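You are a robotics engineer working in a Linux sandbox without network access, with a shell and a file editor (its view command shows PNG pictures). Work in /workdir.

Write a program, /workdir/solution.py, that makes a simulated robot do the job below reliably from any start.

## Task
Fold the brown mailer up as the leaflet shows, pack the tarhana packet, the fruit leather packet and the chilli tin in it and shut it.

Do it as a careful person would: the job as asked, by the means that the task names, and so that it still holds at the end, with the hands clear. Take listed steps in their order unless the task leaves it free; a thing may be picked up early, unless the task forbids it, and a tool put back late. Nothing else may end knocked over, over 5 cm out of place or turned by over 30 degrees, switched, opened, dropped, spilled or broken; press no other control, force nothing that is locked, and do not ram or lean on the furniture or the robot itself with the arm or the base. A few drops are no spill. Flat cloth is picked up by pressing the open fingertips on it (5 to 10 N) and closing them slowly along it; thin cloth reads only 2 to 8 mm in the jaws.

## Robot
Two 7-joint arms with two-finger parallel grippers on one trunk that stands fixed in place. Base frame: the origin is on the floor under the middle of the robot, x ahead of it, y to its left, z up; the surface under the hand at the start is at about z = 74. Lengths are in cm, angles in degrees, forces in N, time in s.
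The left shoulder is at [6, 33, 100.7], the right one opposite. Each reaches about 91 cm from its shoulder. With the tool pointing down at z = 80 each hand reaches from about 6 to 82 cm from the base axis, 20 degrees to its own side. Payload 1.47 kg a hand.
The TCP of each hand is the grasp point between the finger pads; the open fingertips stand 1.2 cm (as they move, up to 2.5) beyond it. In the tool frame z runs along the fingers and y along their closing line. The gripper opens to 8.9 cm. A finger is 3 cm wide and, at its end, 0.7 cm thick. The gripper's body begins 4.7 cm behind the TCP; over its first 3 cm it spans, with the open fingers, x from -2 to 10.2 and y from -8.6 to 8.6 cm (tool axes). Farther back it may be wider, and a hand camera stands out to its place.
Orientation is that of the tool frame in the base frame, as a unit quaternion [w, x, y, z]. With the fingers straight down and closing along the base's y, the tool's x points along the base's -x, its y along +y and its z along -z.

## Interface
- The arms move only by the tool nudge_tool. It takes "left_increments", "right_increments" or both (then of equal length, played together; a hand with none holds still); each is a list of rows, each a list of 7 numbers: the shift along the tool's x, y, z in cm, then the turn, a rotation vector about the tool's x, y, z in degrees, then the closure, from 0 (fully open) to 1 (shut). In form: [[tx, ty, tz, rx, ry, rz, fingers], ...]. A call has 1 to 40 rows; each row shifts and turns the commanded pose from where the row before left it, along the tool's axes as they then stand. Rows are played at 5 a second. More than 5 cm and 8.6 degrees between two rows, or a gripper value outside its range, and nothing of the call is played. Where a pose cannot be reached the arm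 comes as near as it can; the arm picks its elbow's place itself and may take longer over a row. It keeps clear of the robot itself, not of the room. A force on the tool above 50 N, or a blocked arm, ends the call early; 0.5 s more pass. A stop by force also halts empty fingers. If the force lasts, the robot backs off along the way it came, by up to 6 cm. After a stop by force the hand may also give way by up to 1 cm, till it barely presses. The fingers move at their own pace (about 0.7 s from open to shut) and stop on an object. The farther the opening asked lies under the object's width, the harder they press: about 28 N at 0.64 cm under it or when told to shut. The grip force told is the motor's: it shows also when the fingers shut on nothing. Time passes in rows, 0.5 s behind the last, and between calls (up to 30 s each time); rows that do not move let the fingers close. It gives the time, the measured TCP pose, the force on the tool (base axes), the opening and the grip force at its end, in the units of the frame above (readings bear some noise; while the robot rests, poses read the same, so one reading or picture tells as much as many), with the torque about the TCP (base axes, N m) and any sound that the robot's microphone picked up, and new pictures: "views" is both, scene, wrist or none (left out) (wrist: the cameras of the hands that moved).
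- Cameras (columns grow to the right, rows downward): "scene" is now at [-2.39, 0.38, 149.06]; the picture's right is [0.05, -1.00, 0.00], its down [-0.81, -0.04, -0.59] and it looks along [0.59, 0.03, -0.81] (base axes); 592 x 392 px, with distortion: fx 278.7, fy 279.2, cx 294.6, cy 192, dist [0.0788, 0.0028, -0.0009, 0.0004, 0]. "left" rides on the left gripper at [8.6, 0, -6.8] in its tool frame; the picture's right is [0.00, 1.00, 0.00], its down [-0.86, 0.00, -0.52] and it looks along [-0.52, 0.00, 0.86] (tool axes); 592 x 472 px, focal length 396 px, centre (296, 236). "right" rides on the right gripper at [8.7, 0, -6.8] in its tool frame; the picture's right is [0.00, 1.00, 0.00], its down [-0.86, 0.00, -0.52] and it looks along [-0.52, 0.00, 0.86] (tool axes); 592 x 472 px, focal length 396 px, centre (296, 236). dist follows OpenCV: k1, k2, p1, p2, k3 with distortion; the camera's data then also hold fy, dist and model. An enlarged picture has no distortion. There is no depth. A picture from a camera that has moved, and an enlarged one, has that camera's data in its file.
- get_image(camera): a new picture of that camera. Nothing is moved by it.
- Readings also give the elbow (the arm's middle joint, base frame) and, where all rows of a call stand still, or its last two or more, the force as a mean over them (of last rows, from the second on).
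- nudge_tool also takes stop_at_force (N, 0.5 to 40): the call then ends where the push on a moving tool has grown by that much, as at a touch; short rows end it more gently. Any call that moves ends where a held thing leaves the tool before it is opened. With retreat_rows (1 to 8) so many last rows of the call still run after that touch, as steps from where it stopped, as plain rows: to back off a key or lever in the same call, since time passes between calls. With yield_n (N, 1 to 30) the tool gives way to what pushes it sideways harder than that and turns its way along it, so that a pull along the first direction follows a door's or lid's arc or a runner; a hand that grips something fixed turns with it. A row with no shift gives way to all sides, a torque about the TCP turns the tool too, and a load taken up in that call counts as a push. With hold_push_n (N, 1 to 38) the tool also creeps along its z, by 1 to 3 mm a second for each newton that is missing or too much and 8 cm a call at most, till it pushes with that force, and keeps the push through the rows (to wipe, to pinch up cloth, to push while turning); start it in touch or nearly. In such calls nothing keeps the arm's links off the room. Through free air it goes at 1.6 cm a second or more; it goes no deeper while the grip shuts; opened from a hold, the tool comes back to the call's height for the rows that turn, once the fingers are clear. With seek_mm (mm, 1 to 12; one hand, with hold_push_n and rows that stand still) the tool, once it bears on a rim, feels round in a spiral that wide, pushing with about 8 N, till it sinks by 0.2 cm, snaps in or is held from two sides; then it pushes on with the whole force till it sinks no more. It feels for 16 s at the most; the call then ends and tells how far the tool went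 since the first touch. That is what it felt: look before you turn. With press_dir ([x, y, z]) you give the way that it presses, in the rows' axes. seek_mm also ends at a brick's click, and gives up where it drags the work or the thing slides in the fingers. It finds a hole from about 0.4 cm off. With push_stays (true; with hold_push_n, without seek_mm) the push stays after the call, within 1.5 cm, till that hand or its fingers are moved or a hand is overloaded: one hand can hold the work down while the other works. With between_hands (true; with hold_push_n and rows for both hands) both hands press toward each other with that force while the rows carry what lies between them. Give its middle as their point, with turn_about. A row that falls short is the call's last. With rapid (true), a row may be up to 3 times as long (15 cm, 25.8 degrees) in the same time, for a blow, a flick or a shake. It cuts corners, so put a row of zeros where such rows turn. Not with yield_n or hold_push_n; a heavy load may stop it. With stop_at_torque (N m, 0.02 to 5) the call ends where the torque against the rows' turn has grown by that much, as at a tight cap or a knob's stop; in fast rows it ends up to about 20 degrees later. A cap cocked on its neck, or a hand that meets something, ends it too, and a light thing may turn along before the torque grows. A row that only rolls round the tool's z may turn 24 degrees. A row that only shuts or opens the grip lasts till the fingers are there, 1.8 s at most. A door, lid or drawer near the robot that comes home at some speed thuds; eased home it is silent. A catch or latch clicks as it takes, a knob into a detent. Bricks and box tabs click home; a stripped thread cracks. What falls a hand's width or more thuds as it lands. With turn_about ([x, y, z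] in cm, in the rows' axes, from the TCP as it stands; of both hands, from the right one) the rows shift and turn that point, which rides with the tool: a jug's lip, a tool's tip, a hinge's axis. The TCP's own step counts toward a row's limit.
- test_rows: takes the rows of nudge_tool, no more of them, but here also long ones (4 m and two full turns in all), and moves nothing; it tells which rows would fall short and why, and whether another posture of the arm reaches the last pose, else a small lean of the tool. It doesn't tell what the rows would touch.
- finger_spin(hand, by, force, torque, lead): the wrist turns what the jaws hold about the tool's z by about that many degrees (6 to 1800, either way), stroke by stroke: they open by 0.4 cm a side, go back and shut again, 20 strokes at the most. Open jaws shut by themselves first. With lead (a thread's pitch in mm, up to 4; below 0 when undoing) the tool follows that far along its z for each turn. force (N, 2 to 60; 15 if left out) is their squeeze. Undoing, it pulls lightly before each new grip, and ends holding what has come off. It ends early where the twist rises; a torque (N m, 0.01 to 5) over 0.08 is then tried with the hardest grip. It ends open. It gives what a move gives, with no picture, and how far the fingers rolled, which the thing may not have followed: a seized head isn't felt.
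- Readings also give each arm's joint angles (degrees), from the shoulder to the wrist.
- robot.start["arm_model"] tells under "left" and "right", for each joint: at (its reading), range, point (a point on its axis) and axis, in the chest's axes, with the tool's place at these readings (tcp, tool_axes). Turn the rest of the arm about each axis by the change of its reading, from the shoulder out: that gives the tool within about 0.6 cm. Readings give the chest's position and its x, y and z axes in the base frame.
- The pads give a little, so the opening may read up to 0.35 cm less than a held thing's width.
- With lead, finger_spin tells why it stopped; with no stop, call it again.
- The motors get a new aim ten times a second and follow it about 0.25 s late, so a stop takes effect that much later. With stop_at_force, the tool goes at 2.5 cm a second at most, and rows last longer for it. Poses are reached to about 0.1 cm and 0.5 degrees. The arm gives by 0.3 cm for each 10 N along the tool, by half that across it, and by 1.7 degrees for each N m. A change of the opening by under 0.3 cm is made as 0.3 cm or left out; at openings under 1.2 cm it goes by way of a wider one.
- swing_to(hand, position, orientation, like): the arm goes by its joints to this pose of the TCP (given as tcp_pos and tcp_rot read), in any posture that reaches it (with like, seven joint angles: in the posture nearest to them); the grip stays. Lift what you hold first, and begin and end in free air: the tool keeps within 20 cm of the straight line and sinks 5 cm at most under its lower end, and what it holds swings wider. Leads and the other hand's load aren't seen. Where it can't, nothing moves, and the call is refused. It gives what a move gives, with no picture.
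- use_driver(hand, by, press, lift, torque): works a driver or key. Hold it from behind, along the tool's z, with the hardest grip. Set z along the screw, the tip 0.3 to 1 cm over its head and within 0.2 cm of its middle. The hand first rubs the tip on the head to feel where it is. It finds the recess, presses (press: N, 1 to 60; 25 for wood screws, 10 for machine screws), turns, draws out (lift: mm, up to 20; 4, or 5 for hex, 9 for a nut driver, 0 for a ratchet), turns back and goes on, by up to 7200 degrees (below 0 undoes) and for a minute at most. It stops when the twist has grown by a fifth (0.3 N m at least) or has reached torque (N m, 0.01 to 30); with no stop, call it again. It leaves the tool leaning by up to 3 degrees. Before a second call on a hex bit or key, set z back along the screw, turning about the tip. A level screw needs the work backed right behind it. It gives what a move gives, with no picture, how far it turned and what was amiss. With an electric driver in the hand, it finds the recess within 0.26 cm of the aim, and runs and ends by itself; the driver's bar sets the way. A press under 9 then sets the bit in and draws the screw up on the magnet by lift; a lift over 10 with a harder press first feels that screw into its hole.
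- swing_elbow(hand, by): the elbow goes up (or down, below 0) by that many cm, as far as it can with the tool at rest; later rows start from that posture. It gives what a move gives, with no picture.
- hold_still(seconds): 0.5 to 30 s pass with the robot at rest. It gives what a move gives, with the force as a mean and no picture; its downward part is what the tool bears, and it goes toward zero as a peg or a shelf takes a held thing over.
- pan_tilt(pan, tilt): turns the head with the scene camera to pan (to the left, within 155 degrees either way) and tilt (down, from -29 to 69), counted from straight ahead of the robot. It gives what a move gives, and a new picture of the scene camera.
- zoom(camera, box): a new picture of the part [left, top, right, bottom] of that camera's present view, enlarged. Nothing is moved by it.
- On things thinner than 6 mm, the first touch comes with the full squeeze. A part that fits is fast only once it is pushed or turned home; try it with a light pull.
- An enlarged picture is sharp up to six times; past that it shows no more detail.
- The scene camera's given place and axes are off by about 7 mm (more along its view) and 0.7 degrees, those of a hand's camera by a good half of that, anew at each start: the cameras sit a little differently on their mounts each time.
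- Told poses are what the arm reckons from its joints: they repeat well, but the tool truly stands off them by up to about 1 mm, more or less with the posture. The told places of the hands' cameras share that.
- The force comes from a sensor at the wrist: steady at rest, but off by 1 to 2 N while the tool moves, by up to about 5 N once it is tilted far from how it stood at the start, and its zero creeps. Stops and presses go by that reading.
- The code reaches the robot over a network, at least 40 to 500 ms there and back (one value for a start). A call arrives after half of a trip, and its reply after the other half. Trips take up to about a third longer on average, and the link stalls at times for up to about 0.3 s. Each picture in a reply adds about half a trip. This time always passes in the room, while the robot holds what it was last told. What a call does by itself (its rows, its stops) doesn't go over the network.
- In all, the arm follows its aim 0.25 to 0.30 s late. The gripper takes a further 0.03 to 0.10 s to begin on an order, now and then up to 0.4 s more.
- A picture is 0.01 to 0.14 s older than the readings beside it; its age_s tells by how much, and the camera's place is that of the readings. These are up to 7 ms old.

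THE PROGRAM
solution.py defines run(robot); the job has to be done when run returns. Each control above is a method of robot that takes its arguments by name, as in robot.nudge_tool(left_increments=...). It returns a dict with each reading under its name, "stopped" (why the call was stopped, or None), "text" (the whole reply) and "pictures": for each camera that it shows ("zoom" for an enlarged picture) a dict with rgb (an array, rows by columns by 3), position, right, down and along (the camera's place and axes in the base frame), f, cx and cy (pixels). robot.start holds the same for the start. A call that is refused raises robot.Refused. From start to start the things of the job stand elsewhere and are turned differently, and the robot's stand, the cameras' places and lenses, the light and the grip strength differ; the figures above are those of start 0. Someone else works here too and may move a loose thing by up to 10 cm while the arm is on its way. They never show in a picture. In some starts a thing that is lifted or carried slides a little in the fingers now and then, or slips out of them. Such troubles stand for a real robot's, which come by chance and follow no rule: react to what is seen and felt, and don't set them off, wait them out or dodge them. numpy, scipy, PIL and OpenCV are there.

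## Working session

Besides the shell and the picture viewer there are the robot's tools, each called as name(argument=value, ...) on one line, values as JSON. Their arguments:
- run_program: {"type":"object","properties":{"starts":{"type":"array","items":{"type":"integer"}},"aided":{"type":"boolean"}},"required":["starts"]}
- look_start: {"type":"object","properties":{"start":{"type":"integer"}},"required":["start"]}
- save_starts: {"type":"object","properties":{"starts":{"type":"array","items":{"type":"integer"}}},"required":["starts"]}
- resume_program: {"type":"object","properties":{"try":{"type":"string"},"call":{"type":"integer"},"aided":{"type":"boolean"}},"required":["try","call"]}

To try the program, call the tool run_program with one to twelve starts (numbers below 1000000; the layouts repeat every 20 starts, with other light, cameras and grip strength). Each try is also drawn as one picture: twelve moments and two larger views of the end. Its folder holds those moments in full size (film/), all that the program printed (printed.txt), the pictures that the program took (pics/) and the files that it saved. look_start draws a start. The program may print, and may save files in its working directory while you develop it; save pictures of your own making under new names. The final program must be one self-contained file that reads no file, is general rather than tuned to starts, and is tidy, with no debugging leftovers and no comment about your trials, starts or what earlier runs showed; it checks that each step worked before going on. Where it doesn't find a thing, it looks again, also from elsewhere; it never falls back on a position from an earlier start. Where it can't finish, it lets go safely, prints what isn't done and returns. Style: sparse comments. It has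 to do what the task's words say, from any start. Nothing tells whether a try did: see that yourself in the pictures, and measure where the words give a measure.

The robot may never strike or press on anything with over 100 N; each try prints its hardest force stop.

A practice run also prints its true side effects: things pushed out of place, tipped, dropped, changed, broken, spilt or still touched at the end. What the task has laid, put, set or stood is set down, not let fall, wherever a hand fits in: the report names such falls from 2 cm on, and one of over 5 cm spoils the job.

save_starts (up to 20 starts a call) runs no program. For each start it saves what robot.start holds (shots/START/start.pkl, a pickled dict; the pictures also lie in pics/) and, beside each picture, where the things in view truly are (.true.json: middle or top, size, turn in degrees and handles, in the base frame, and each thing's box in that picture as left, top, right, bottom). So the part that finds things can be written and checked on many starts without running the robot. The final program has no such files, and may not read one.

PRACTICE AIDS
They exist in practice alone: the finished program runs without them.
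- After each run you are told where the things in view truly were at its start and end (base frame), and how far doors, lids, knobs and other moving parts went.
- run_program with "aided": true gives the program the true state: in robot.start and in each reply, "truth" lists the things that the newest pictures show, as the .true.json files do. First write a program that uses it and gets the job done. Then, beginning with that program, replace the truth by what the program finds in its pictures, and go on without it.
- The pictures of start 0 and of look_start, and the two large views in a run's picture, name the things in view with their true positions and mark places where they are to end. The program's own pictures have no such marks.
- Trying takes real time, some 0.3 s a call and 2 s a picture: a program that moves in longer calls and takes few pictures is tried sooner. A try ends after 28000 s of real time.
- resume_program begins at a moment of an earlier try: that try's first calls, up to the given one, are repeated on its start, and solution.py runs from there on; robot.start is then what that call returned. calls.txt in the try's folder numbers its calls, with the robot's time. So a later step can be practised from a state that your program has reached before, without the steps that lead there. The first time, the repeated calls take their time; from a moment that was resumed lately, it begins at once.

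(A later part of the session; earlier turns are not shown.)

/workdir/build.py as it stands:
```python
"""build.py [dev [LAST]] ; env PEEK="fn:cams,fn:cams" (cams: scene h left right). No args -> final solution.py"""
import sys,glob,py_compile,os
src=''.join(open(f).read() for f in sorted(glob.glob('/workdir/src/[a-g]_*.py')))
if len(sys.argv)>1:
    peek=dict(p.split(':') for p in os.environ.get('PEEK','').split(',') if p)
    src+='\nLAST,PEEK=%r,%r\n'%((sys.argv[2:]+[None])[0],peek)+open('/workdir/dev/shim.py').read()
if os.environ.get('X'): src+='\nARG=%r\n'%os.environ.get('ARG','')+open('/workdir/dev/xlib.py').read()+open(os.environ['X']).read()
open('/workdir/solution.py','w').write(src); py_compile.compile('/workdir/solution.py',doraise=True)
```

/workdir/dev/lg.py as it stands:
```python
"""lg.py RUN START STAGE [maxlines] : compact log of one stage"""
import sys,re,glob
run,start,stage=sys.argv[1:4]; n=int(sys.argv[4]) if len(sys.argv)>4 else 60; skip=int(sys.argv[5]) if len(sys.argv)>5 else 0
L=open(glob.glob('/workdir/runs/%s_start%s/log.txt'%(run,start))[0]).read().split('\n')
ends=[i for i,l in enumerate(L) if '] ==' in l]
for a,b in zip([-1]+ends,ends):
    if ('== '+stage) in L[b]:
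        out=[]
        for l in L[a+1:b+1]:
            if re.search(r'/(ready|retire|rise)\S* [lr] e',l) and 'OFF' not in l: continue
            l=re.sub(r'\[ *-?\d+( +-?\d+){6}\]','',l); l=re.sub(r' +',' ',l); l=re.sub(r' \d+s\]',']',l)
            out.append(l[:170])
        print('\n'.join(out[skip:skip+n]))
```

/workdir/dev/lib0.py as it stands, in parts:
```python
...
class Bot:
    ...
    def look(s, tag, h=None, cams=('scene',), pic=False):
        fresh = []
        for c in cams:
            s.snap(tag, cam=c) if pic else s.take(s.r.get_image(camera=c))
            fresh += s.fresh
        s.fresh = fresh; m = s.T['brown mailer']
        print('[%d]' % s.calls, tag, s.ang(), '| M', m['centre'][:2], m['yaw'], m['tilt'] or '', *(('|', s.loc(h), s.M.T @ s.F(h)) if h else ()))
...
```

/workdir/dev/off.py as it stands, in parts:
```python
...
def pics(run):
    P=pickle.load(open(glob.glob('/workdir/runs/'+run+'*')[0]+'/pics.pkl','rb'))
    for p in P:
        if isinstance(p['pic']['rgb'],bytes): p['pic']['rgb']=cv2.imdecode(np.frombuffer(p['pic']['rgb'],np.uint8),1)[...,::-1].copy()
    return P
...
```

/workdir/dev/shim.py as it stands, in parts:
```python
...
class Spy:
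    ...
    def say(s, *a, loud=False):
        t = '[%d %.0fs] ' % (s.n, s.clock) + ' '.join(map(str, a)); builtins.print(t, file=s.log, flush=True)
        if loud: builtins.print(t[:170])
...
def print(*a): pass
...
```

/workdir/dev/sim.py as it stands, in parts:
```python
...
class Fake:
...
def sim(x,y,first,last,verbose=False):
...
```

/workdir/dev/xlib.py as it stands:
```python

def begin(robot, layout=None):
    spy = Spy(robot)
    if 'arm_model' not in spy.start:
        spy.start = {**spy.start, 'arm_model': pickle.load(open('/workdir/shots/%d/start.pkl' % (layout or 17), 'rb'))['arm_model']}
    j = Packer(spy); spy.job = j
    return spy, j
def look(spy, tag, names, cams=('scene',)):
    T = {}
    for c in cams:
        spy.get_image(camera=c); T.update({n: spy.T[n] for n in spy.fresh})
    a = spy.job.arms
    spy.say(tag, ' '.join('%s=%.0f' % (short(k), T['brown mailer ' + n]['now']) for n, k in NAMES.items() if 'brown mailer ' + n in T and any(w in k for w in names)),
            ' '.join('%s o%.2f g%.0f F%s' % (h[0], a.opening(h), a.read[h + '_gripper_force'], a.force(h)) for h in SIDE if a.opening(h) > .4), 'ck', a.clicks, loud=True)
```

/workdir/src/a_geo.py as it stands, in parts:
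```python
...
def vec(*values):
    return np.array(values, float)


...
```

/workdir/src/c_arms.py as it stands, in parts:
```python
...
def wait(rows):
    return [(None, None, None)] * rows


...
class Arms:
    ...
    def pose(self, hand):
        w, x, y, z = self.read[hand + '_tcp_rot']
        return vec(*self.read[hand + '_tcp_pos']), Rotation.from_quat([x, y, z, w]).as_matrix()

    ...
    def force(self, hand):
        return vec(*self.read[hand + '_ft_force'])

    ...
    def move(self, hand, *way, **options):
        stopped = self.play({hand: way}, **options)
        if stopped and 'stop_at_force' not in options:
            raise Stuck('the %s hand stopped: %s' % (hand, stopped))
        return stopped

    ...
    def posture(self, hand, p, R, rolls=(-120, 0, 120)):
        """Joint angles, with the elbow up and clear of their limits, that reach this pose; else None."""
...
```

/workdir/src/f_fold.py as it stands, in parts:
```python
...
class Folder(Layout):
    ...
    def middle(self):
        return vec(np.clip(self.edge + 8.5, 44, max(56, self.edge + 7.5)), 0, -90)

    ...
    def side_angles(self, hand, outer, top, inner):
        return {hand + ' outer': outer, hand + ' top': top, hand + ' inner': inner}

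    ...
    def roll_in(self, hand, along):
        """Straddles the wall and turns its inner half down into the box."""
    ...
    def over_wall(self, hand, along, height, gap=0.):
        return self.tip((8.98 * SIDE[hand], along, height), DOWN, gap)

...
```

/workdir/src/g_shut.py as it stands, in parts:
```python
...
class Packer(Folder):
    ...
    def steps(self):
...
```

```bash
cd /workdir && cat > dev/x7.py <<'EOF'
def run(robot):
    src, n = eval(ARG)
    spy, j = begin(robot, int(src.split('start')[1]) % 20); arms = j.arms
    P = [p for p in pickle.load(open('/workdir/runs/%s/pics.pkl' % src, 'rb')) if p['n'] > n][0]
    j.pose, j.edge, j.calibrated = P['pose'], P['edge'], True; j.angles.update(P['angles']); j.mounts.update(P['mounts'])
    j.pose = j.middle()
    arms.gap['left'] = 0
    def peek(tag):
        look(spy, tag, ['right', 'back', 'front'], ('scene', 'right'))
        m = spy.T['brown mailer']; spy.say('M', m['centre'], m['yaw'], 'pose', j.pose, 'tcp', arms.pose('right')[0], arms.force('right'), arms.force('left'), loud=True)
    hand, along = 'right', -.8
    try:
        peek('squeezed')
        arms.move(hand, j.over_wall(hand, along, 1.5, 3), *wait(3)); peek('opened')
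        arms.move(hand, j.over_wall(hand, along, 8, 3)); peek('up')
        arms.move(hand, j.over_wall(hand, -1.5, 8), *wait(2), j.over_wall(hand, -1.5, 6.4)); peek('above')
        arms.move(hand, j.over_wall(hand, -1.5, 4.5), step=.2, stop_at_force=18); peek('pressed')
        arms.move(hand, j.over_wall(hand, -1.5, 9)); peek('off')
    finally:
        pickle.dump(spy.pics, open('pics.pkl', 'wb')); spy.say('END', spy.stage, loud=True)
EOF
X=dev/x7.py ARG="('071_start350',309)" python3 build.py dev
```

```text
(no output)
```

resume_program(try="071_start350", call=309, aided=true)

```text
start 350: the program ran to its end; ended at 604 s after 17 calls; force stops 0; side effects: pc box front is still touched; picture: runs/072_start350/film.png
truly, at the start (base frame, cm): brown mailer middle [69.1, -6.6, 74.1], turned 120.0 degrees; tarhana packet middle [48.2, 31.5, 75.4], turned -71.0 degrees; brown mailer inside top [68.8, -6.8, 74.3], turned 120.0 degrees; fruit leather packet middle [70.7, 34.9, 75.0], turned 178.0 degrees; chilli tin middle [60.0, -33.3, 75.5], turned -8.0 degrees; brown mailer tuck flap middle [46.5, -19.5, 74.1], turned to -0.0 degrees (shut 90.0, open 0.0); brown mailer lid middle [53.8, -15.3, 74.1], turned to -0.0 degrees (shut 90.0, open 0.0); brown mailer right lid wing middle [48.6, -6.5, 74.1], turned to 0.0 degrees (shut 90.0, open 0.0); brown mailer left lid wing middle [58.7, -24.3, 74.1], turned to 0.0 degrees (shut 90.0, open 0.0); brown mailer back wall middle [61.4, -11.0, 74.1], turned to -0.0 degrees (shut 90.0, open 0.0); brown mailer right back ear middle [55.7, -0.7, 74.1], turned to 0.0 degrees (shut 90.0, open 0.0); brown mailer left back ear middle [67.3, -21.1, 74.1], turned to 0.0 degrees (shut 90.0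, open 0.0); brown mailer right outer wall middle [63.1, 3.9, 74.1], turned to 0.0 degrees (shut 90.0, open 0.0); brown mailer right inner wall middle [60.1, 9.3, 74.1], turned to 0.0 degrees (shut 90.0, open 0.0); brown mailer right wall top middle [61.6, 6.6, 74.1], turned to 0.0 degrees (shut 90.0, open 0.0); brown mailer left outer wall middle [75.1, -17.1, 74.1], turned to 0.0 degrees (shut 90.0, open 0.0)
truly, at the end (base frame, cm): brown mailer middle [46.0, -0.2, 74.2], turned -90.0 degrees; tarhana packet middle [60.5, 38.4, 75.4], turned -63.0 degrees; brown mailer inside top [46.4, -0.2, 74.3], turned -90.0 degrees; fruit leather packet middle [49.6, 45.4, 75.0], turned -168.0 degrees; chilli tin middle [49.5, -41.0, 75.5], turned -19.0 degrees; brown mailer right wall top middle [46.0, -9.3, 79.6], turned to 93.3 degrees (shut 90.0, open 0.0); brown mailer front wall middle [39.8, -0.2, 76.9], turned to 89.0 degrees (shut 90.0, open 0.0); brown mailer right lid wing middle [52.5, -10.5, 85.8], turned to 0.6 degrees (shut 90.0, open 0.0); brown mailer right inner wall middle [46.0, -8.9, 76.9], turned to 86.0 degrees (shut 90.0, open 0.0); brown mailer right outer wall middle [46.0, -9.6, 76.9], turned to 89.5 degrees (shut 90.0, open 0.0); brown mailer right front ear middle [42.5, -9.2, 76.8], turned to 89.5 degrees (shut 90.0, open 0.0); brown mailer right back ear middle [49.5, -9.2, 76.9], turned to 89.5 degrees (shut 90.0, open 0.0); brown mailer left outer wall middle [46.0, 11.9, 74.2], turned to 0.8 degrees (shut 90.0, open 0.0); brown mailer left back ear middle [49.5, 9.2, 76.9], turned to 81.8 degrees (shut 90.0, open 0.0); brown mailer lid middle [52.5, -0.2, 85.7], turned to 0.1 degrees (shut 90.0, open 0.0); brown mailer left wall top middle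 [46.0, 15.0, 74.3], turned to 0.7 degrees (shut 90.0, open 0.0)
truly, parts that move: brown mailer tuck flap turns from 90 (shut) to 0 (open) degrees: -0 at the start, -0 to -0 on the way, 0 at the end; brown mailer lid turns from 90 (shut) to 0 (open) degrees: -0 at the start, -3 to 5.1 on the way, 0.1 at the end; brown mailer right lid wing turns from 90 (shut) to 0 (open) degrees: 0 at the start, 0 to 12.4 on the way, 0.6 at the end; brown mailer left lid wing turns from 90 (shut) to 0 (open) degrees: 0 at the start, 0 to 0 on the way, 0 at the end; brown mailer back wall turns from 90 (shut) to 0 (open) degrees: -0 at the start, -0 to 159.3 on the way, 86.5 at the end; brown mailer right back ear turns from 90 (shut) to 0 (open) degrees: 0 at the start, -68.9 to 148 on the way, 89.5 at the end; brown mailer left back ear turns from 90 (shut) to 0 (open) degrees: 0 at the start, -68.9 to 141.8 on the way, 81.8 at the end; brown mailer right outer wall turns from 90 (shut) to 0 (open) degrees: 0 at the start, 0 to 90.6 on the way, 89.5 at the end
[2 0s] squeezed F=89 B=86 lfe=85 lbe=82 rfe=90 rbe=90 ro=90 rt=71 ri=109 rw=1 r o0.93 g19 F[-0.1 -4.2  7.5] ck 0
[2 0s] M [45.9, -0.1, 74.2] -90.0 pose [ 46.   0. -90.] tcp [45.2 -9.2 77.6] [-0.1 -4.2  7.5] [-2.1  3.   0.5]
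[5 598s] opened F=89 B=86 lbe=82 rfe=90 rbe=90 ro=90 rt=78 ri=102 rw=1 r o3.03 g0 F[0.7 0.1 0.3] ck 0
[5 598s] M [46.0, -0.2, 74.2] -90.0 pose [ 46.   0. -90.] tcp [45.1 -8.8 77.7] [0.7 0.1 0.3] [-0.8 -0.7  0.8]
[8 599s] up F=89 lbe=82 rfe=90 rbe=90 ro=90 rt=78 ri=101 rw=1 r o3.03 g0 F[0.1 0.  0.5] ck 0
[8 599s] M [46.0, -0.2, 74.2] -90.0 pose [ 46.   0. -90.] tcp [45.2 -8.8 84.3] [0.1 0.  0.5] [-0.6 -0.4  1. ]
[11 600s] above F=89 lbe=82 rfe=90 rbe=90 ro=90 rt=78 ri=101 rw=1  ck 0
[11 600s] M [46.0, -0.2, 74.2] -90.0 pose [ 46.   0. -90.] tcp [44.5 -8.8 82.6] [ 0.5  0.  -0.2] [-0.8 -0.6  1. ]
[14 603s] pressed F=89 lbe=82 rfe=90 rbe=90 ro=90 rt=93 ri=86 rw=1  ck 2
[14 603s] M [46.0, -0.2, 74.2] -90.0 pose [ 46.   0. -90.] tcp [44.5 -8.7 82.1] [ 0.  -0.6  2.8] [-0.9  0.4  1.1]
[17 604s] off F=89 lbe=82 rfe=90 rbe=90 ro=90 rt=93 ri=86 rw=1  ck 2
[17 604s] M [46.0, -0.2, 74.2] -90.0 pose [ 46.   0. -90.] tcp [44.4 -9.  85.4] [0.4 0.  0.3] [-0.6 -0.3  0.7]
[17 604s] END start
```

```bash
cd /workdir && cat dev/sim.py | head -70
```

```text
"""offline kinematic check: python3 dev/sim.py x y first last"""
import traceback
exec(open('/workdir/dev/off.py').read())
class Fake:
    def __init__(s):
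        s.start=pickle.load(open('/workdir/shots/17/start.pkl','rb')); s.a=Arms.__new__(Arms); s.a.robot=s
        s.q={h:vec(*s.start[h+'_joint angles']) for h in SIDE}; s.cmd={h:s.a.chain(h,s.q[h])[:2] for h in SIDE}; s.gap={h:8.9 for h in SIDE}; s.st={}; s.stage=''
    def ik(s,h,p,R):
        lo,hi=np.array(s.start['arm_model'][h]['range'],float).T; q=s.q[h]
        for _ in range(25):
            t,S,pts,ax=s.a.chain(h,q); e=np.r_[(p-t)/20,cv2.Rodrigues(R@S.T)[0].ravel()]
            if abs(e).max()<1e-3: break
            J=np.vstack([np.cross(ax,t-pts).T/20,ax.T]); d=J.T@np.linalg.solve(J@J.T+3e-4*np.eye(6),e)
            q=np.clip(q+np.degrees(d)*min(1,.3/(abs(d).max()+1e-9)),lo+1,hi-1)
        s.q[h]=q; return abs(e).max()*20
    def reply(s,stopped=None):
        r=dict(stopped=stopped,heard='click')
        for h in SIDE:
            p,R=s.cmd[h]; x,y,z,w=Rotation.from_matrix(R).as_quat()
            r.update({h+'_tcp_pos':p,h+'_tcp_rot':[w,x,y,z],h+'_opening':max(.3,s.gap[h]),h+'_gripper_force':10,h+'_ft_force':[0,0,0],h+'_torque':[0,0,0],h+'_joint angles':s.q[h]})
        return r
    def nudge_tool(s,**k):
        fr=[f for f in traceback.extract_stack() if f.name not in('move','play','shift','<module>','nudge_tool','touch','hold','hold_wall','ready_wall')]
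        names=[f.name for f in fr]; fn=names[-1]
        if fn in('ready','retire'): fn=[n for n in names if n not in('ready','retire')][-1]+'.'+fn
        for h in SIDE:
            for row in k.get(h+'_increments',[]):
                p,R=s.cmd[h]; s.cmd[h]=p+R@row[:3],R@cv2.Rodrigues(np.radians(row[3:6]))[0]; s.gap[h]=8.9*(1-row[6]); q0=s.q[h]
                e=s.ik(h,*s.cmd[h]); s.st.setdefault((s.stage,fn,h),[]).append(np.r_[s.q[h],e,abs(s.q[h]-q0)[4:].max()])
        return s.reply('force' if k.get('stop_at_force',99)<20 else None)
    def swing_to(s,hand,position,orientation,like=None):
        w,x,y,z=orientation; s.cmd[hand]=vec(*position),Rotation.from_quat([x,y,z,w]).as_matrix()
        if like is not None: s.q[hand]=vec(*like)
        s.ik(hand,*s.cmd[hand]); return s.reply()
    def hold_still(s,seconds): return s.reply()
def sim(x,y,first,last,verbose=False):
    f=Fake(); j=Packer(f); j.pose=vec(x,y,-90); j.edge=x-7.3; j.room=np.full(MAP.shape[:2],50.)
    def locate(*o,free=(),side=None):
        if side: j.side_view(side)
        if o: j.angles.update(o[0])
    j.locate=locate; j.moved=lambda:False; j.view=lambda c:None; j.stand_aside()
    for words,st in j.steps()[int(first):int(last)+1]:
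        if 'pack' in words: continue
        f.stage=words
        try: st()
        except Stuck as e: print(words,'STUCK',e)
    print('x',x,'y',y)
    for k,v in f.st.items():
        v=np.array(v); bad=v[:,7].max()>.3 or abs(v[:,6]).max()>160 or abs(v[:,4]).max()>160 or v[:,8].max()>22 or v[:,3].max()>172
        if bad or verbose: print('  %-11s %-24s %s J4 %3.0f J5 %4.0f..%4.0f J6 %4.0f..%4.0f J7 %4.0f..%4.0f err %.1f jump %.0f'%(k[0],k[1],k[2][0],v[:,3].max(),v[:,4].min(),v[:,4].max(),v[:,5].min(),v[:,5].max(),v[:,6].min(),v[:,6].max(),v[:,7].max(),v[:,8].max()))
if __name__=='__main__':
    for x in sys.argv[1].split(','):
        for y in sys.argv[2].split(','): sim(float(x),float(y),sys.argv[3],sys.argv[4],len(sys.argv)>5)
```

```bash
cd /workdir && cat > dev/t1.py <<'EOF'
exec(open('/workdir/dev/sim.py').read().split("def sim(")[0])
f=Fake(); f.start=pickle.load(open('/workdir/shots/10/start.pkl','rb'))
print(f.start['arm_model']['right']['range'], f.start['arm_model']['left']['range'], f.start['chest position'])
for hand in ('right','left'):
  for x in (44,46,48,52,56):
    for now in ((49,46,2),(48,55,46),(48,55,62)):
        j=Packer(f); j.pose=vec(x,0,-90); j.edge=x-8.5; j.angles.update(j.side_angles(hand,*now))
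        def ready(h,pt):
            print(h,x,now,pt[0],pt[1][:,2],pt[1][:,0],j.arms.posture(h,*pt[:2])); raise Stuck
        j.ready=ready
        try: j.roll_in(hand,1.5)
        except Stuck: pass
EOF
python3 dev/t1.py
```

```text
[[-175.0, 175.0], [-116.0, 118.0], [-175.0, 175.0], [-3.0, 181.0], [-175.0, 175.0], [-95.0, 178.0], [-175.0, 175.0]] [[-175.0, 175.0], [-116.0, 118.0], [-175.0, 175.0], [-3.0, 181.0], [-175.0, 175.0], [-95.0, 178.0], [-175.0, 175.0]] [0.0, 0.01, 100.68]
right 44 (49, 46, 2) [ 44.92 -20.29  90.23] [ 0.03  0.21 -0.98] [-0.99  0.17  0.  ] [  13.43   -9.6     0.    140.21   15.49   45.69 -167.45]
right 44 (48, 55, 46) [ 44.76 -21.62  80.06] [ 0.03  0.21 -0.98] [-0.99  0.17  0.  ] None
right 44 (48, 55, 62) [ 44.76 -21.62  80.06] [ 0.03  0.21 -0.98] [-0.99  0.17  0.  ] None
right 46 (49, 46, 2) [ 46.92 -20.29  90.23] [ 0.03  0.21 -0.98] [-0.99  0.17  0.  ] [  12.77   -5.92    0.    136.35   15.48   46.   -168.06]
right 46 (48, 55, 46) [ 46.76 -21.62  80.06] [ 0.03  0.21 -0.98] [-0.99  0.17  0.  ] None
right 46 (48, 55, 62) [ 46.76 -21.62  80.06] [ 0.03  0.21 -0.98] [-0.99  0.17  0.  ] None
right 48 (49, 46, 2) [ 48.92 -20.29  90.23] [ 0.03  0.21 -0.98] [-0.99  0.17  0.  ] [  12.15   -2.33    0.    132.37   15.42   46.48 -168.55]
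right 48 (48, 55, 46) [ 48.76 -21.62  80.06] [ 0.03  0.21 -0.98] [-0.99  0.17  0.  ] None
right 48 (48, 55, 62) [ 48.76 -21.62  80.06] [ 0.03  0.21 -0.98] [-0.99  0.17  0.  ] None
right 52 (49, 46, 2) [ 52.92 -20.29  90.23] [ 0.03  0.21 -0.98] [-0.99  0.17  0.  ] [  11.04    4.67    0.    124.04   15.15   47.99 -169.19]
right 52 (48, 55, 46) [ 52.76 -21.62  80.06] [ 0.03  0.21 -0.98] [-0.99  0.17  0.  ] None
right 52 (48, 55, 62) [ 52.76 -21.62  80.06] [ 0.03  0.21 -0.98] [-0.99  0.17  0.  ] None
right 56 (49, 46, 2) [ 56.92 -20.29  90.23] [ 0.03  0.21 -0.98] [-0.99  0.17  0.  ] [  10.07   11.59    0.    115.08   14.74   50.16 -169.46]
right 56 (48, 55, 46) [ 56.76 -21.62  80.06] [ 0.03  0.21 -0.98] [-0.99  0.17  0.  ] None
right 56 (48, 55, 62) [ 56.76 -21.62  80.06] [ 0.03  0.21 -0.98] [-0.99  0.17  0.  ] None
left 44 (49, 46, 2) [44.92 20.29 90.23] [ 0.03 -0.21 -0.98] [-0.99 -0.17  0.  ] [  13.45   -9.58    0.    140.2    15.48   45.67 -167.42]
left 44 (48, 55, 46) [44.76 21.62 80.06] [ 0.03 -0.21 -0.98] [-0.99 -0.17  0.  ] None
left 44 (48, 55, 62) [44.76 21.62 80.06] [ 0.03 -0.21 -0.98] [-0.99 -0.17  0.  ] None
left 46 (49, 46, 2) [46.92 20.29 90.23] [ 0.03 -0.21 -0.98] [-0.99 -0.17  0.  ] [  12.79   -5.9     0.    136.34   15.48   45.98 -168.04]
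left 46 (48, 55, 46) [46.76 21.62 80.06] [ 0.03 -0.21 -0.98] [-0.99 -0.17  0.  ] None
left 46 (48, 55, 62) [46.76 21.62 80.06] [ 0.03 -0.21 -0.98] [-0.99 -0.17  0.  ] None
left 48 (49, 46, 2) [48.92 20.29 90.23] [ 0.03 -0.21 -0.98] [-0.99 -0.17  0.  ] [  12.17   -2.3     0.    132.36   15.42   46.46 -168.52]
left 48 (48, 55, 46) [48.76 21.62 80.06] [ 0.03 -0.21 -0.98] [-0.99 -0.17  0.  ] None
left 48 (48, 55, 62) [48.76 21.62 80.06] [ 0.03 -0.21 -0.98] [-0.99 -0.17  0.  ] None
left 52 (49, 46, 2) [52.92 20.29 90.23] [ 0.03 -0.21 -0.98] [-0.99 -0.17  0.  ] [  11.06    4.7     0.    124.02   15.15   47.97 -169.16]
left 52 (48, 55, 46) [52.76 21.62 80.06] [ 0.03 -0.21 -0.98] [-0.99 -0.17  0.  ] None
left 52 (48, 55, 62) [52.76 21.62 80.06] [ 0.03 -0.21 -0.98] [-0.99 -0.17  0.  ] None
left 56 (49, 46, 2) [56.92 20.29 90.23] [ 0.03 -0.21 -0.98] [-0.99 -0.17  0.  ] [  10.09   11.61    0.    115.07   14.74   50.14 -169.44]
left 56 (48, 55, 46) [56.76 21.62 80.06] [ 0.03 -0.21 -0.98] [-0.99 -0.17  0.  ] None
left 56 (48, 55, 62) [56.76 21.62 80.06] [ 0.03 -0.21 -0.98] [-0.99 -0.17  0.  ] None
```

```bash
cd /workdir && grep -E "locate|FAILED|==" runs/071_start351/log.txt | tail -28 | cut -c1-110; python3 dev/lg.py 071 351 crease_flap 200 | tail -18
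```

```text
[402 873s] locate pose [ 56.2   0.1 -91. ] (B91 lid0) F=90 lfe=88 lbe=88 lo=90 lt=90 li=90 rfe=88 rbe=88 ro=90
[420 913s] locate pose [ 56.2   0.1 -91. ] (B91 lid0) F=90 lfe=88 lbe=88 lo=90 lt=90 li=90 rfe=88 rbe=88 ro=90
[421 913s] == pack fruit leather packet True pose [ 56.2   0.1 -91. ] (B91 lid0) F=90 lfe=88 lbe=88 lo=90 lt=9
[422 913s] locate pose [ 56.2   0.1 -91. ] (B91 lid-4) F=90 lfe=88 lbe=88 lo=90 lt=90 li=90 rfe=88 rbe=88 ro=9
[440 953s] locate pose [ 56.1   0.1 -91.4] (B91 lid-4) F=90 lfe=88 lbe=88 lo=90 lt=90 li=90 rfe=88 rbe=88 ro=9
[440 953s] == fold_wing right True pose [ 56.1   0.1 -91.4] (B91 lid-4) F=90 lfe=88 lbe=88 lo=90 lt=90 li=90 r
[441 953s] locate pose [ 56.1   0.1 -91.4] (B91 lid-4) F=90 lfe=88 lbe=88 lo=90 lt=90 li=90 rfe=88 rbe=88 ro=9
[459 993s] locate pose [ 56.    0.1 -91.4] (B91 lid-4) F=90 lfe=88 lbe=88 lo=90 lt=90 li=90 lw=90 rfe=88 rbe=8
[459 993s] == fold_wing left True pose [ 56.    0.1 -91.4] (B91 lid-4) F=90 lfe=88 lbe=88 lo=90 lt=90 li=90 lw
[460 993s] locate pose [ 56.    0.1 -91.4] (B91 lid-4) F=90 lfe=88 lbe=88 lo=90 lt=90 li=90 lw=90 rfe=88 rbe=8
[461 997s] FAILED crease_flap Stuck('the right hand cannot reach the work') ready:642/ready:571
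[464 1001s] locate pose [ 56.    0.1 -91.4] (B91 lid-4) F=90 lfe=88 lbe=88 lo=90 lt=90 li=90 lw=90 rfe=88 rbe=
[465 1003s] FAILED crease_flap Stuck('the right hand cannot reach the work') ready:642/ready:571
[468 1006s] locate pose [ 56.    0.1 -91.4] (B91 lid-4) F=90 lfe=88 lbe=88 lo=90 lt=90 li=90 lw=90 rfe=88 rbe=
[469 1008s] FAILED crease_flap Stuck('the right hand cannot reach the work') ready:642/ready:571
[472 1010s] locate pose [ 56.    0.1 -91.4] (B91 lid-4) F=90 lfe=88 lbe=88 lo=90 lt=90 li=90 lw=90 rfe=88 rbe=
[473 1012s] FAILED crease_flap Stuck('the right hand cannot reach the work') ready:642/ready:571
[476 1015s] locate pose [ 56.    0.1 -91.4] (B91 lid-4) F=90 lfe=88 lbe=88 lo=90 lt=90 li=90 lw=90 rfe=88 rbe=
[477 1017s] FAILED crease_flap Stuck('the right hand cannot reach the work') ready:642/ready:571
[480 1019s] locate pose [ 56.    0.1 -91.5] (B91 lid-4) F=90 lfe=88 lbe=88 lo=90 lt=90 li=90 lw=90 rfe=88 rbe=
[481 1021s] FAILED crease_flap Stuck('the right hand cannot reach the work') ready:642/ready:571
[484 1024s] locate pose [ 56.    0.1 -91.4] (B91 lid-4) F=90 lfe=88 lbe=88 lo=90 lt=90 li=90 lw=90 rfe=88 rbe=
[485 1026s] FAILED crease_flap Stuck('the right hand cannot reach the work') ready:642/ready:571
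[488 1028s] locate pose [ 56.    0.1 -91.4] (B91 lid-4) F=90 lfe=88 lbe=88 lo=90 lt=90 li=90 lw=90 rfe=88 rbe=
[508 1072s] locate pose [ 56.    0.1 -91.6] (B91 lid2) F=90 flap=58 lfe=88 lbe=88 lo=90 lt=90 li=90 lw=90 rfe=
[508 1072s] == crease_flap True pose [ 56.    0.1 -91.6] (B91 lid2) F=90 flap=58 lfe=88 lbe=88 lo=90 lt=90 li=
[535 1129s] locate pose [ 56.    0.1 -91.9] (B91 lid90) F=90 flap=90 lfe=88 lbe=88 lo=90 lt=90 li=90 lw=90 rfe
[535 1129s] == close_lid True pose [ 56.    0.1 -91.9] (B91 lid90) F=90 flap=90 lfe=88 lbe=88 lo=90 lt=90 li=9
[476] locate pose [ 56. 0.1 -91.4] (B91 lid-4) F=90 lfe=88 lbe=88 lo=90 lt=90 li=90 lw=90 rfe=88 rbe=88 ro=90 rt=90 ri=90 rw=90
[477] FAILED crease_flap Stuck('the right hand cannot reach the work') ready:642/ready:571
[480] locate pose [ 56. 0.1 -91.5] (B91 lid-4) F=90 lfe=88 lbe=88 lo=90 lt=90 li=90 lw=90 rfe=88 rbe=88 ro=90 rt=90 ri=90 rw=90
[481] FAILED crease_flap Stuck('the right hand cannot reach the work') ready:642/ready:571
[484] locate pose [ 56. 0.1 -91.4] (B91 lid-4) F=90 lfe=88 lbe=88 lo=90 lt=90 li=90 lw=90 rfe=88 rbe=88 ro=90 rt=90 ri=90 rw=90
[485] FAILED crease_flap Stuck('the right hand cannot reach the work') ready:642/ready:571
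[488] locate pose [ 56. 0.1 -91.4] (B91 lid-4) F=90 lfe=88 lbe=88 lo=90 lt=90 li=90 lw=90 rfe=88 rbe=88 ro=90 rt=90 ri=90 rw=90
[496] crease_flap/hold/touch l e [-0. 0. 0.] F [ 1.1 -1.9 2.1] o 5.04 0.1 
[497] crease_flap/hold/touch l e [-0. 0.1 0.5] F [ 1.1 -1.2 2.9] o 5.04 0.4 
[498] crease_flap/hold l e [ 0. -0.1 0.6] F [-1.5 0.2 13.1] o 5.04 0.6 
[499] crease_flap r e [ 0. -0. 0.1] F [ 0. -0.2 0.2] o 4.0 0.1 
[500] crease_flap r e [-0. -0. 0.2] F [0.2 0. 3.1] o 0.28 24.9 
[501] crease_flap r e [ 0.1 -0. 0.3] F [ 3.1 -1.1 4.5] o 0.32 24.5 
[503] crease_flap r e [ 0. -0.1 -0. ] F [ 3.3 -0.3 -0.2] o 4.0 0.0 
[504] crease_flap r e [ 0. -0.1 -0. ] F [ 1.1 0.1 -0.8] o 4.0 0.0 
[505] crease_flap l e [-0.1 -0. -0. ] F [ 1. -1.7 2.1] o 5.04 0.0 
[508] locate pose [ 56. 0.1 -91.6] (B91 lid2) F=90 flap=58 lfe=88 lbe=88 lo=90 lt=90 li=90 lw=90 rfe=88 rbe=88 ro=90 rt=90 ri=90 rw=90
[508] == crease_flap True pose [ 56. 0.1 -91.6] (B91 lid2) F=90 flap=58 lfe=88 lbe=88 lo=90 lt=90 li=90 lw=90 rfe=88 rbe=88 ro=90 rt=90 ri=90 rw=90
```

```bash
cd /workdir && for d in runs/06[78]_* runs/071_*; do echo -n "$d "; grep -A1 "== fold_wing left" $d/log.txt | tail -1 | cut -c1-70; done
```

```text
runs/067_start300 [463 958s] locate pose [ 43.6   0.1 -89.6] (B91 lid-3) F=90 lfe=88 lbe
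runs/067_start301 [438 994s] locate pose [ 43.5   0.3 -92.2] (B91 lid-2) F=90 lfe=88 lbe
runs/067_start302 [395 817s] locate pose [ 46.3   0.2 -89.8] (B91 lid-4) F=90 lfe=88 lbe
runs/067_start303 runs/067_start304 [429 860s] locate pose [ 46.3  -0.  -89.9] (B91 lid-2) F=90 lfe=88 lbe
runs/067_start305 [440 919s] locate pose [ 46.3   0.2 -91.3] (B91 lid-3) F=90 lfe=88 lbe
runs/067_start306 [400 854s] locate pose [ 46.5   0.  -89.8] (B91 lid-4) F=90 lfe=88 lbe
runs/067_start307 [409 870s] locate pose [ 46.4   0.2 -90.4] (B91 lid-2) F=90 lfe=88 lbe
runs/067_start308 [409 804s] locate pose [ 46.4  -0.2 -90.3] (B91 lid-4) F=90 lfe=88 lbe
runs/067_start309 [400 784s] locate pose [ 43.5  -0.1 -90. ] (B91 lid-4) F=90 lfe=88 lbe
runs/067_start310 [464 918s] locate pose [ 46.3   0.2 -91.3] (B91 lid-3) F=90 lfe=88 lbe
runs/067_start311 [478 930s] locate pose [ 55.8   0.4 -90.5] (B91 lid-4) F=90 lfe=88 lbe
runs/068_start303 [454 946s] locate pose [ 43.8  -0.1 -91. ] (B91 lid-4) F=90 lfe=88 lbe
runs/068_start312 [406 830s] locate pose [ 45.6   0.2 -92.1] (B91 lid-4) F=90 lfe=88 lbe
runs/068_start313 [387 810s] locate pose [ 44.1   0.4 -90.1] (B91 lid-4) F=90 lfe=88 lbe
runs/068_start314 [431 826s] locate pose [ 45.9   0.  -89.8] (B91 lid-3) F=90 lfe=88 lbe
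runs/068_start315 [445 988s] locate pose [ 46.9   0.1 -90.8] (B91 lid-4) F=90 lfe=88 lbe
runs/068_start316 [442 941s] locate pose [ 50.7   0.3 -89.8] (B91 lid-3) F=90 lfe=88 lbe
runs/068_start317 [384 760s] locate pose [ 43.6   0.4 -90.8] (B91 lid-4) F=90 lfe=88 lbe
runs/068_start318 [415 824s] locate pose [ 46.9   0.  -91. ] (B91 lid-4) F=90 lfe=88 lbe
runs/068_start319 [443 903s] locate pose [ 46.4   0.3 -89.9] (B91 lid-4) F=90 lfe=88 lbe
runs/068_start334 [437 850s] locate pose [ 45.5   0.4 -90.4] (B91 lid-2) F=90 lfe=88 lbe
runs/068_start337 [390 803s] locate pose [ 44.2  -0.1 -90.8] (B91 lid-4) F=90 lfe=88 lbe
runs/068_start338 [443 895s] locate pose [ 46.1  -0.1 -90.1] (B91 lid-6) F=90 lfe=88 lbe
runs/071_start340 [404 809s] locate pose [ 43.8   0.1 -90.9] (B91 lid-4) F=90 lfe=88 lbe
runs/071_start341 [495 954s] locate pose [ 43.6   0.2 -91.2] (B91 lid-3) F=90 lfe=88 lbe
runs/071_start342 [405 823s] locate pose [ 46.4   0.2 -90.3] (B91 lid-4) F=90 lfe=88 lbe
runs/071_start343 [388 816s] locate pose [ 43.8   0.5 -90.8] (B91 lid-4) F=90 lfe=88 lbe
runs/071_start344 [431 1009s] locate pose [ 45.1  -0.  -88.7] (B91 lid-3) F=90 lfe=88 lb
runs/071_start345 [443 931s] locate pose [ 46.7   0.3 -90.9] (B91 lid-3) F=90 lfe=88 lbe
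runs/071_start346 [404 879s] locate pose [ 46.2   0.1 -90. ] (B91 lid-4) F=90 lfe=88 lbe
runs/071_start347 [436 865s] locate pose [ 45.3   0.1 -91.9] (B91 lid-3) F=90 lfe=88 lbe
runs/071_start348 [434 831s] locate pose [ 46.3   0.1 -91.8] (B91 lid-3) F=90 lfe=88 lbe
runs/071_start349 [464 911s] locate pose [ 43.9   0.  -90.6] (B91 lid-4) F=90 lfe=88 lbe
runs/071_start350 runs/071_start351 [460 993s] locate pose [ 56.    0.1 -91.4] (B91 lid-4) F=90 lfe=88 lbe
```

```bash
cd /workdir && python3 - <<'EOF'
s=open('dev/sim.py').read()
s=s.replace("j.moved=lambda:False;","j.confirm=lambda:None;").replace("heard='click'","heard='click click'").replace("class Fake:\n","class Fake:\n    Refused=KeyError\n")
s=s.replace("        if o: j.angles.update(o[0])\n","        if o: j.angles.update(o[0])\n        if 'lid' in free and not j.angles['flap']: j.angles['lid']=-5\n")
s=s.replace("    for words,st in j.steps()","    if int(first)>4: j.angles.update(front=81,back=91)\n    for words,st in j.steps()")
open('dev/sim.py','w').write(s)
EOF
python3 dev/sim.py 44,50,56,58,60 0 5 15
```

```text
x 44.0 y 0.0
  roll in the right wall roll_in.ready            r J4 142 J5   14..  53 J6   46..  77 J7 -168.. 151 err 0.0 jump 6
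  roll in the right wall roll_in                  r J4 146 J5   -4..  21 J6   26..  42 J7 -171..-144 err 0.0 jump 3
  roll in the right wall fold_side.retire         r J4 131 J5   -1..   1 J6   50..  68 J7 -165..-150 err 0.0 jump 6
  roll in the left wall pinch_front.ready        r J4 143 J5   -1..  16 J6   34..  68 J7 -165.. 114 err 0.0 jump 5
  roll in the left wall roll_in.ready            l J4 142 J5   14..  53 J6   46..  77 J7 -168.. 151 err 0.0 jump 6
  roll in the left wall roll_in                  l J4 146 J5   -4..  21 J6   26..  42 J7 -171..-144 err 0.0 jump 3
  roll in the left wall fold_side.retire         l J4 131 J5   -1..   1 J6   50..  68 J7 -165..-150 err 0.0 jump 6
  fold the right wing fold_wing.ready          l J4 131 J5   -1..  28 J6   66..  70 J7 -165.. -80 err 0.0 jump 4
  fold the flap crease_flap.ready        l J4 137 J5   56..  80 J6   85..  99 J7 -162.. -40 err 0.0 jump 4
  fold the flap crease_flap              l J4 132 J5   79..  83 J6   82..  86 J7 -166..-162 err 0.0 jump 3
  shut the lid close_lid.ready          l J4 137 J5   68..  80 J6   85.. 103 J7 -162..-145 err 0.0 jump 4
  shut the lid close_lid                l J4 132 J5   79..  83 J6   82..  86 J7 -166..-162 err 0.0 jump 3
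x 50.0 y 0.0
  roll in the right wall roll_in.ready            r J4 131 J5   14..  52 J6   47..  75 J7 -169.. 152 err 0.0 jump 6
  roll in the right wall roll_in                  r J4 134 J5   -2..  18 J6   30..  44 J7 -171..-149 err 0.0 jump 3
  roll in the right wall fold_side.retire         r J4 121 J5   -1..   0 J6   52..  68 J7 -167..-153 err 0.0 jump 6
  roll in the left wall pinch_front.ready        r J4 132 J5   -1..  13 J6   37..  68 J7 -167.. 113 err 0.0 jump 5
  roll in the left wall roll_in.ready            l J4 131 J5   14..  52 J6   47..  75 J7 -169.. 152 err 0.0 jump 6
  roll in the left wall roll_in                  l J4 134 J5   -2..  18 J6   30..  44 J7 -171..-149 err 0.0 jump 3
  roll in the left wall fold_side.retire         l J4 121 J5   -1..   0 J6   52..  68 J7 -167..-153 err 0.0 jump 6
  fold the right wing fold_wing.ready          l J4 121 J5   -1..  27 J6   68..  71 J7 -167.. -80 err 0.0 jump 4
  fold the flap crease_flap              l J4 120 J5   80..  83 J6   84..  87 J7 -160..-156 err 0.0 jump 2
  shut the lid close_lid                l J4 120 J5   80..  83 J6   84..  87 J7 -160..-156 err 0.0 jump 2
fold the flap STUCK the right hand cannot reach the work
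x 56.0 y 0.0
  roll in the right wall roll_in.ready            r J4 121 J5   13..  51 J6   49..  75 J7 -170.. 153 err 0.0 jump 5
  roll in the right wall roll_in                  r J4 123 J5   -1..  17 J6   34..  46 J7 -171..-152 err 0.0 jump 3
  roll in the right wall fold_side.retire         r J4 113 J5   -0..   0 J6   54..  68 J7 -169..-155 err 0.0 jump 5
  roll in the left wall pinch_front.ready        r J4 123 J5   -0..  12 J6   39..  68 J7 -169.. 111 err 0.0 jump 5
  roll in the left wall roll_in.ready            l J4 121 J5   13..  51 J6   49..  75 J7 -170.. 153 err 0.0 jump 5
  roll in the left wall roll_in                  l J4 123 J5   -1..  17 J6   34..  46 J7 -171..-152 err 0.0 jump 3
  roll in the left wall fold_side.retire         l J4 113 J5   -0..   0 J6   54..  68 J7 -169..-155 err 0.0 jump 5
  fold the right wing fold_wing.ready          l J4 113 J5   -0..  26 J6   68..  75 J7 -169.. -79 err 0.0 jump 4
fold the flap STUCK the right hand cannot reach the work
x 58.0 y 0.0
  roll in the right wall roll_in.ready            r J4 118 J5   13..  51 J6   50..  75 J7 -170.. 153 err 0.0 jump 5
  roll in the right wall roll_in                  r J4 119 J5   -1..  16 J6   36..  47 J7 -171..-153 err 0.0 jump 3
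  roll in the right wall fold_side.retire         r J4 113 J5   -0..   0 J6   56..  68 J7 -169..-156 err 0.0 jump 5
  roll in the left wall pinch_front.ready        r J4 120 J5   -0..  12 J6   41..  68 J7 -169.. 111 err 0.0 jump 5
  roll in the left wall roll_in.ready            l J4 118 J5   13..  51 J6   50..  75 J7 -170.. 153 err 0.0 jump 5
  roll in the left wall roll_in                  l J4 119 J5   -1..  16 J6   36..  47 J7 -171..-153 err 0.0 jump 3
  roll in the left wall fold_side.retire         l J4 113 J5   -0..   0 J6   56..  68 J7 -169..-156 err 0.0 jump 5
  fold the right wing fold_wing.ready          l J4 113 J5   -0..  26 J6   68..  78 J7 -169.. -78 err 0.0 jump 4
fold the flap STUCK the right hand cannot reach the work
x 60.0 y 0.0
  roll in the right wall roll_in.ready            r J4 118 J5   13..  50 J6   51..  75 J7 -170.. 153 err 0.0 jump 5
  roll in the right wall roll_in                  r J4 114 J5   -0..  16 J6   38..  49 J7 -171..-154 err 0.0 jump 3
  roll in the right wall fold_side.retire         r J4 113 J5   -0..   0 J6   57..  68 J7 -169..-157 err 0.0 jump 4
  roll in the left wall pinch_front.ready        r J4 118 J5   -0..  11 J6   42..  68 J7 -169.. 110 err 0.0 jump 4
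  roll in the left wall roll_in.ready            l J4 118 J5   13..  50 J6   51..  75 J7 -170.. 153 err 0.0 jump 5
  roll in the left wall roll_in                  l J4 114 J5   -0..  16 J6   38..  49 J7 -171..-154 err 0.0 jump 3
  roll in the left wall fold_side.retire         l J4 113 J5   -0..   0 J6   57..  68 J7 -169..-157 err 0.0 jump 4
  fold the right wing fold_wing.ready          l J4 113 J5   -0..  26 J6   68..  81 J7 -169.. -77 err 0.0 jump 4
```

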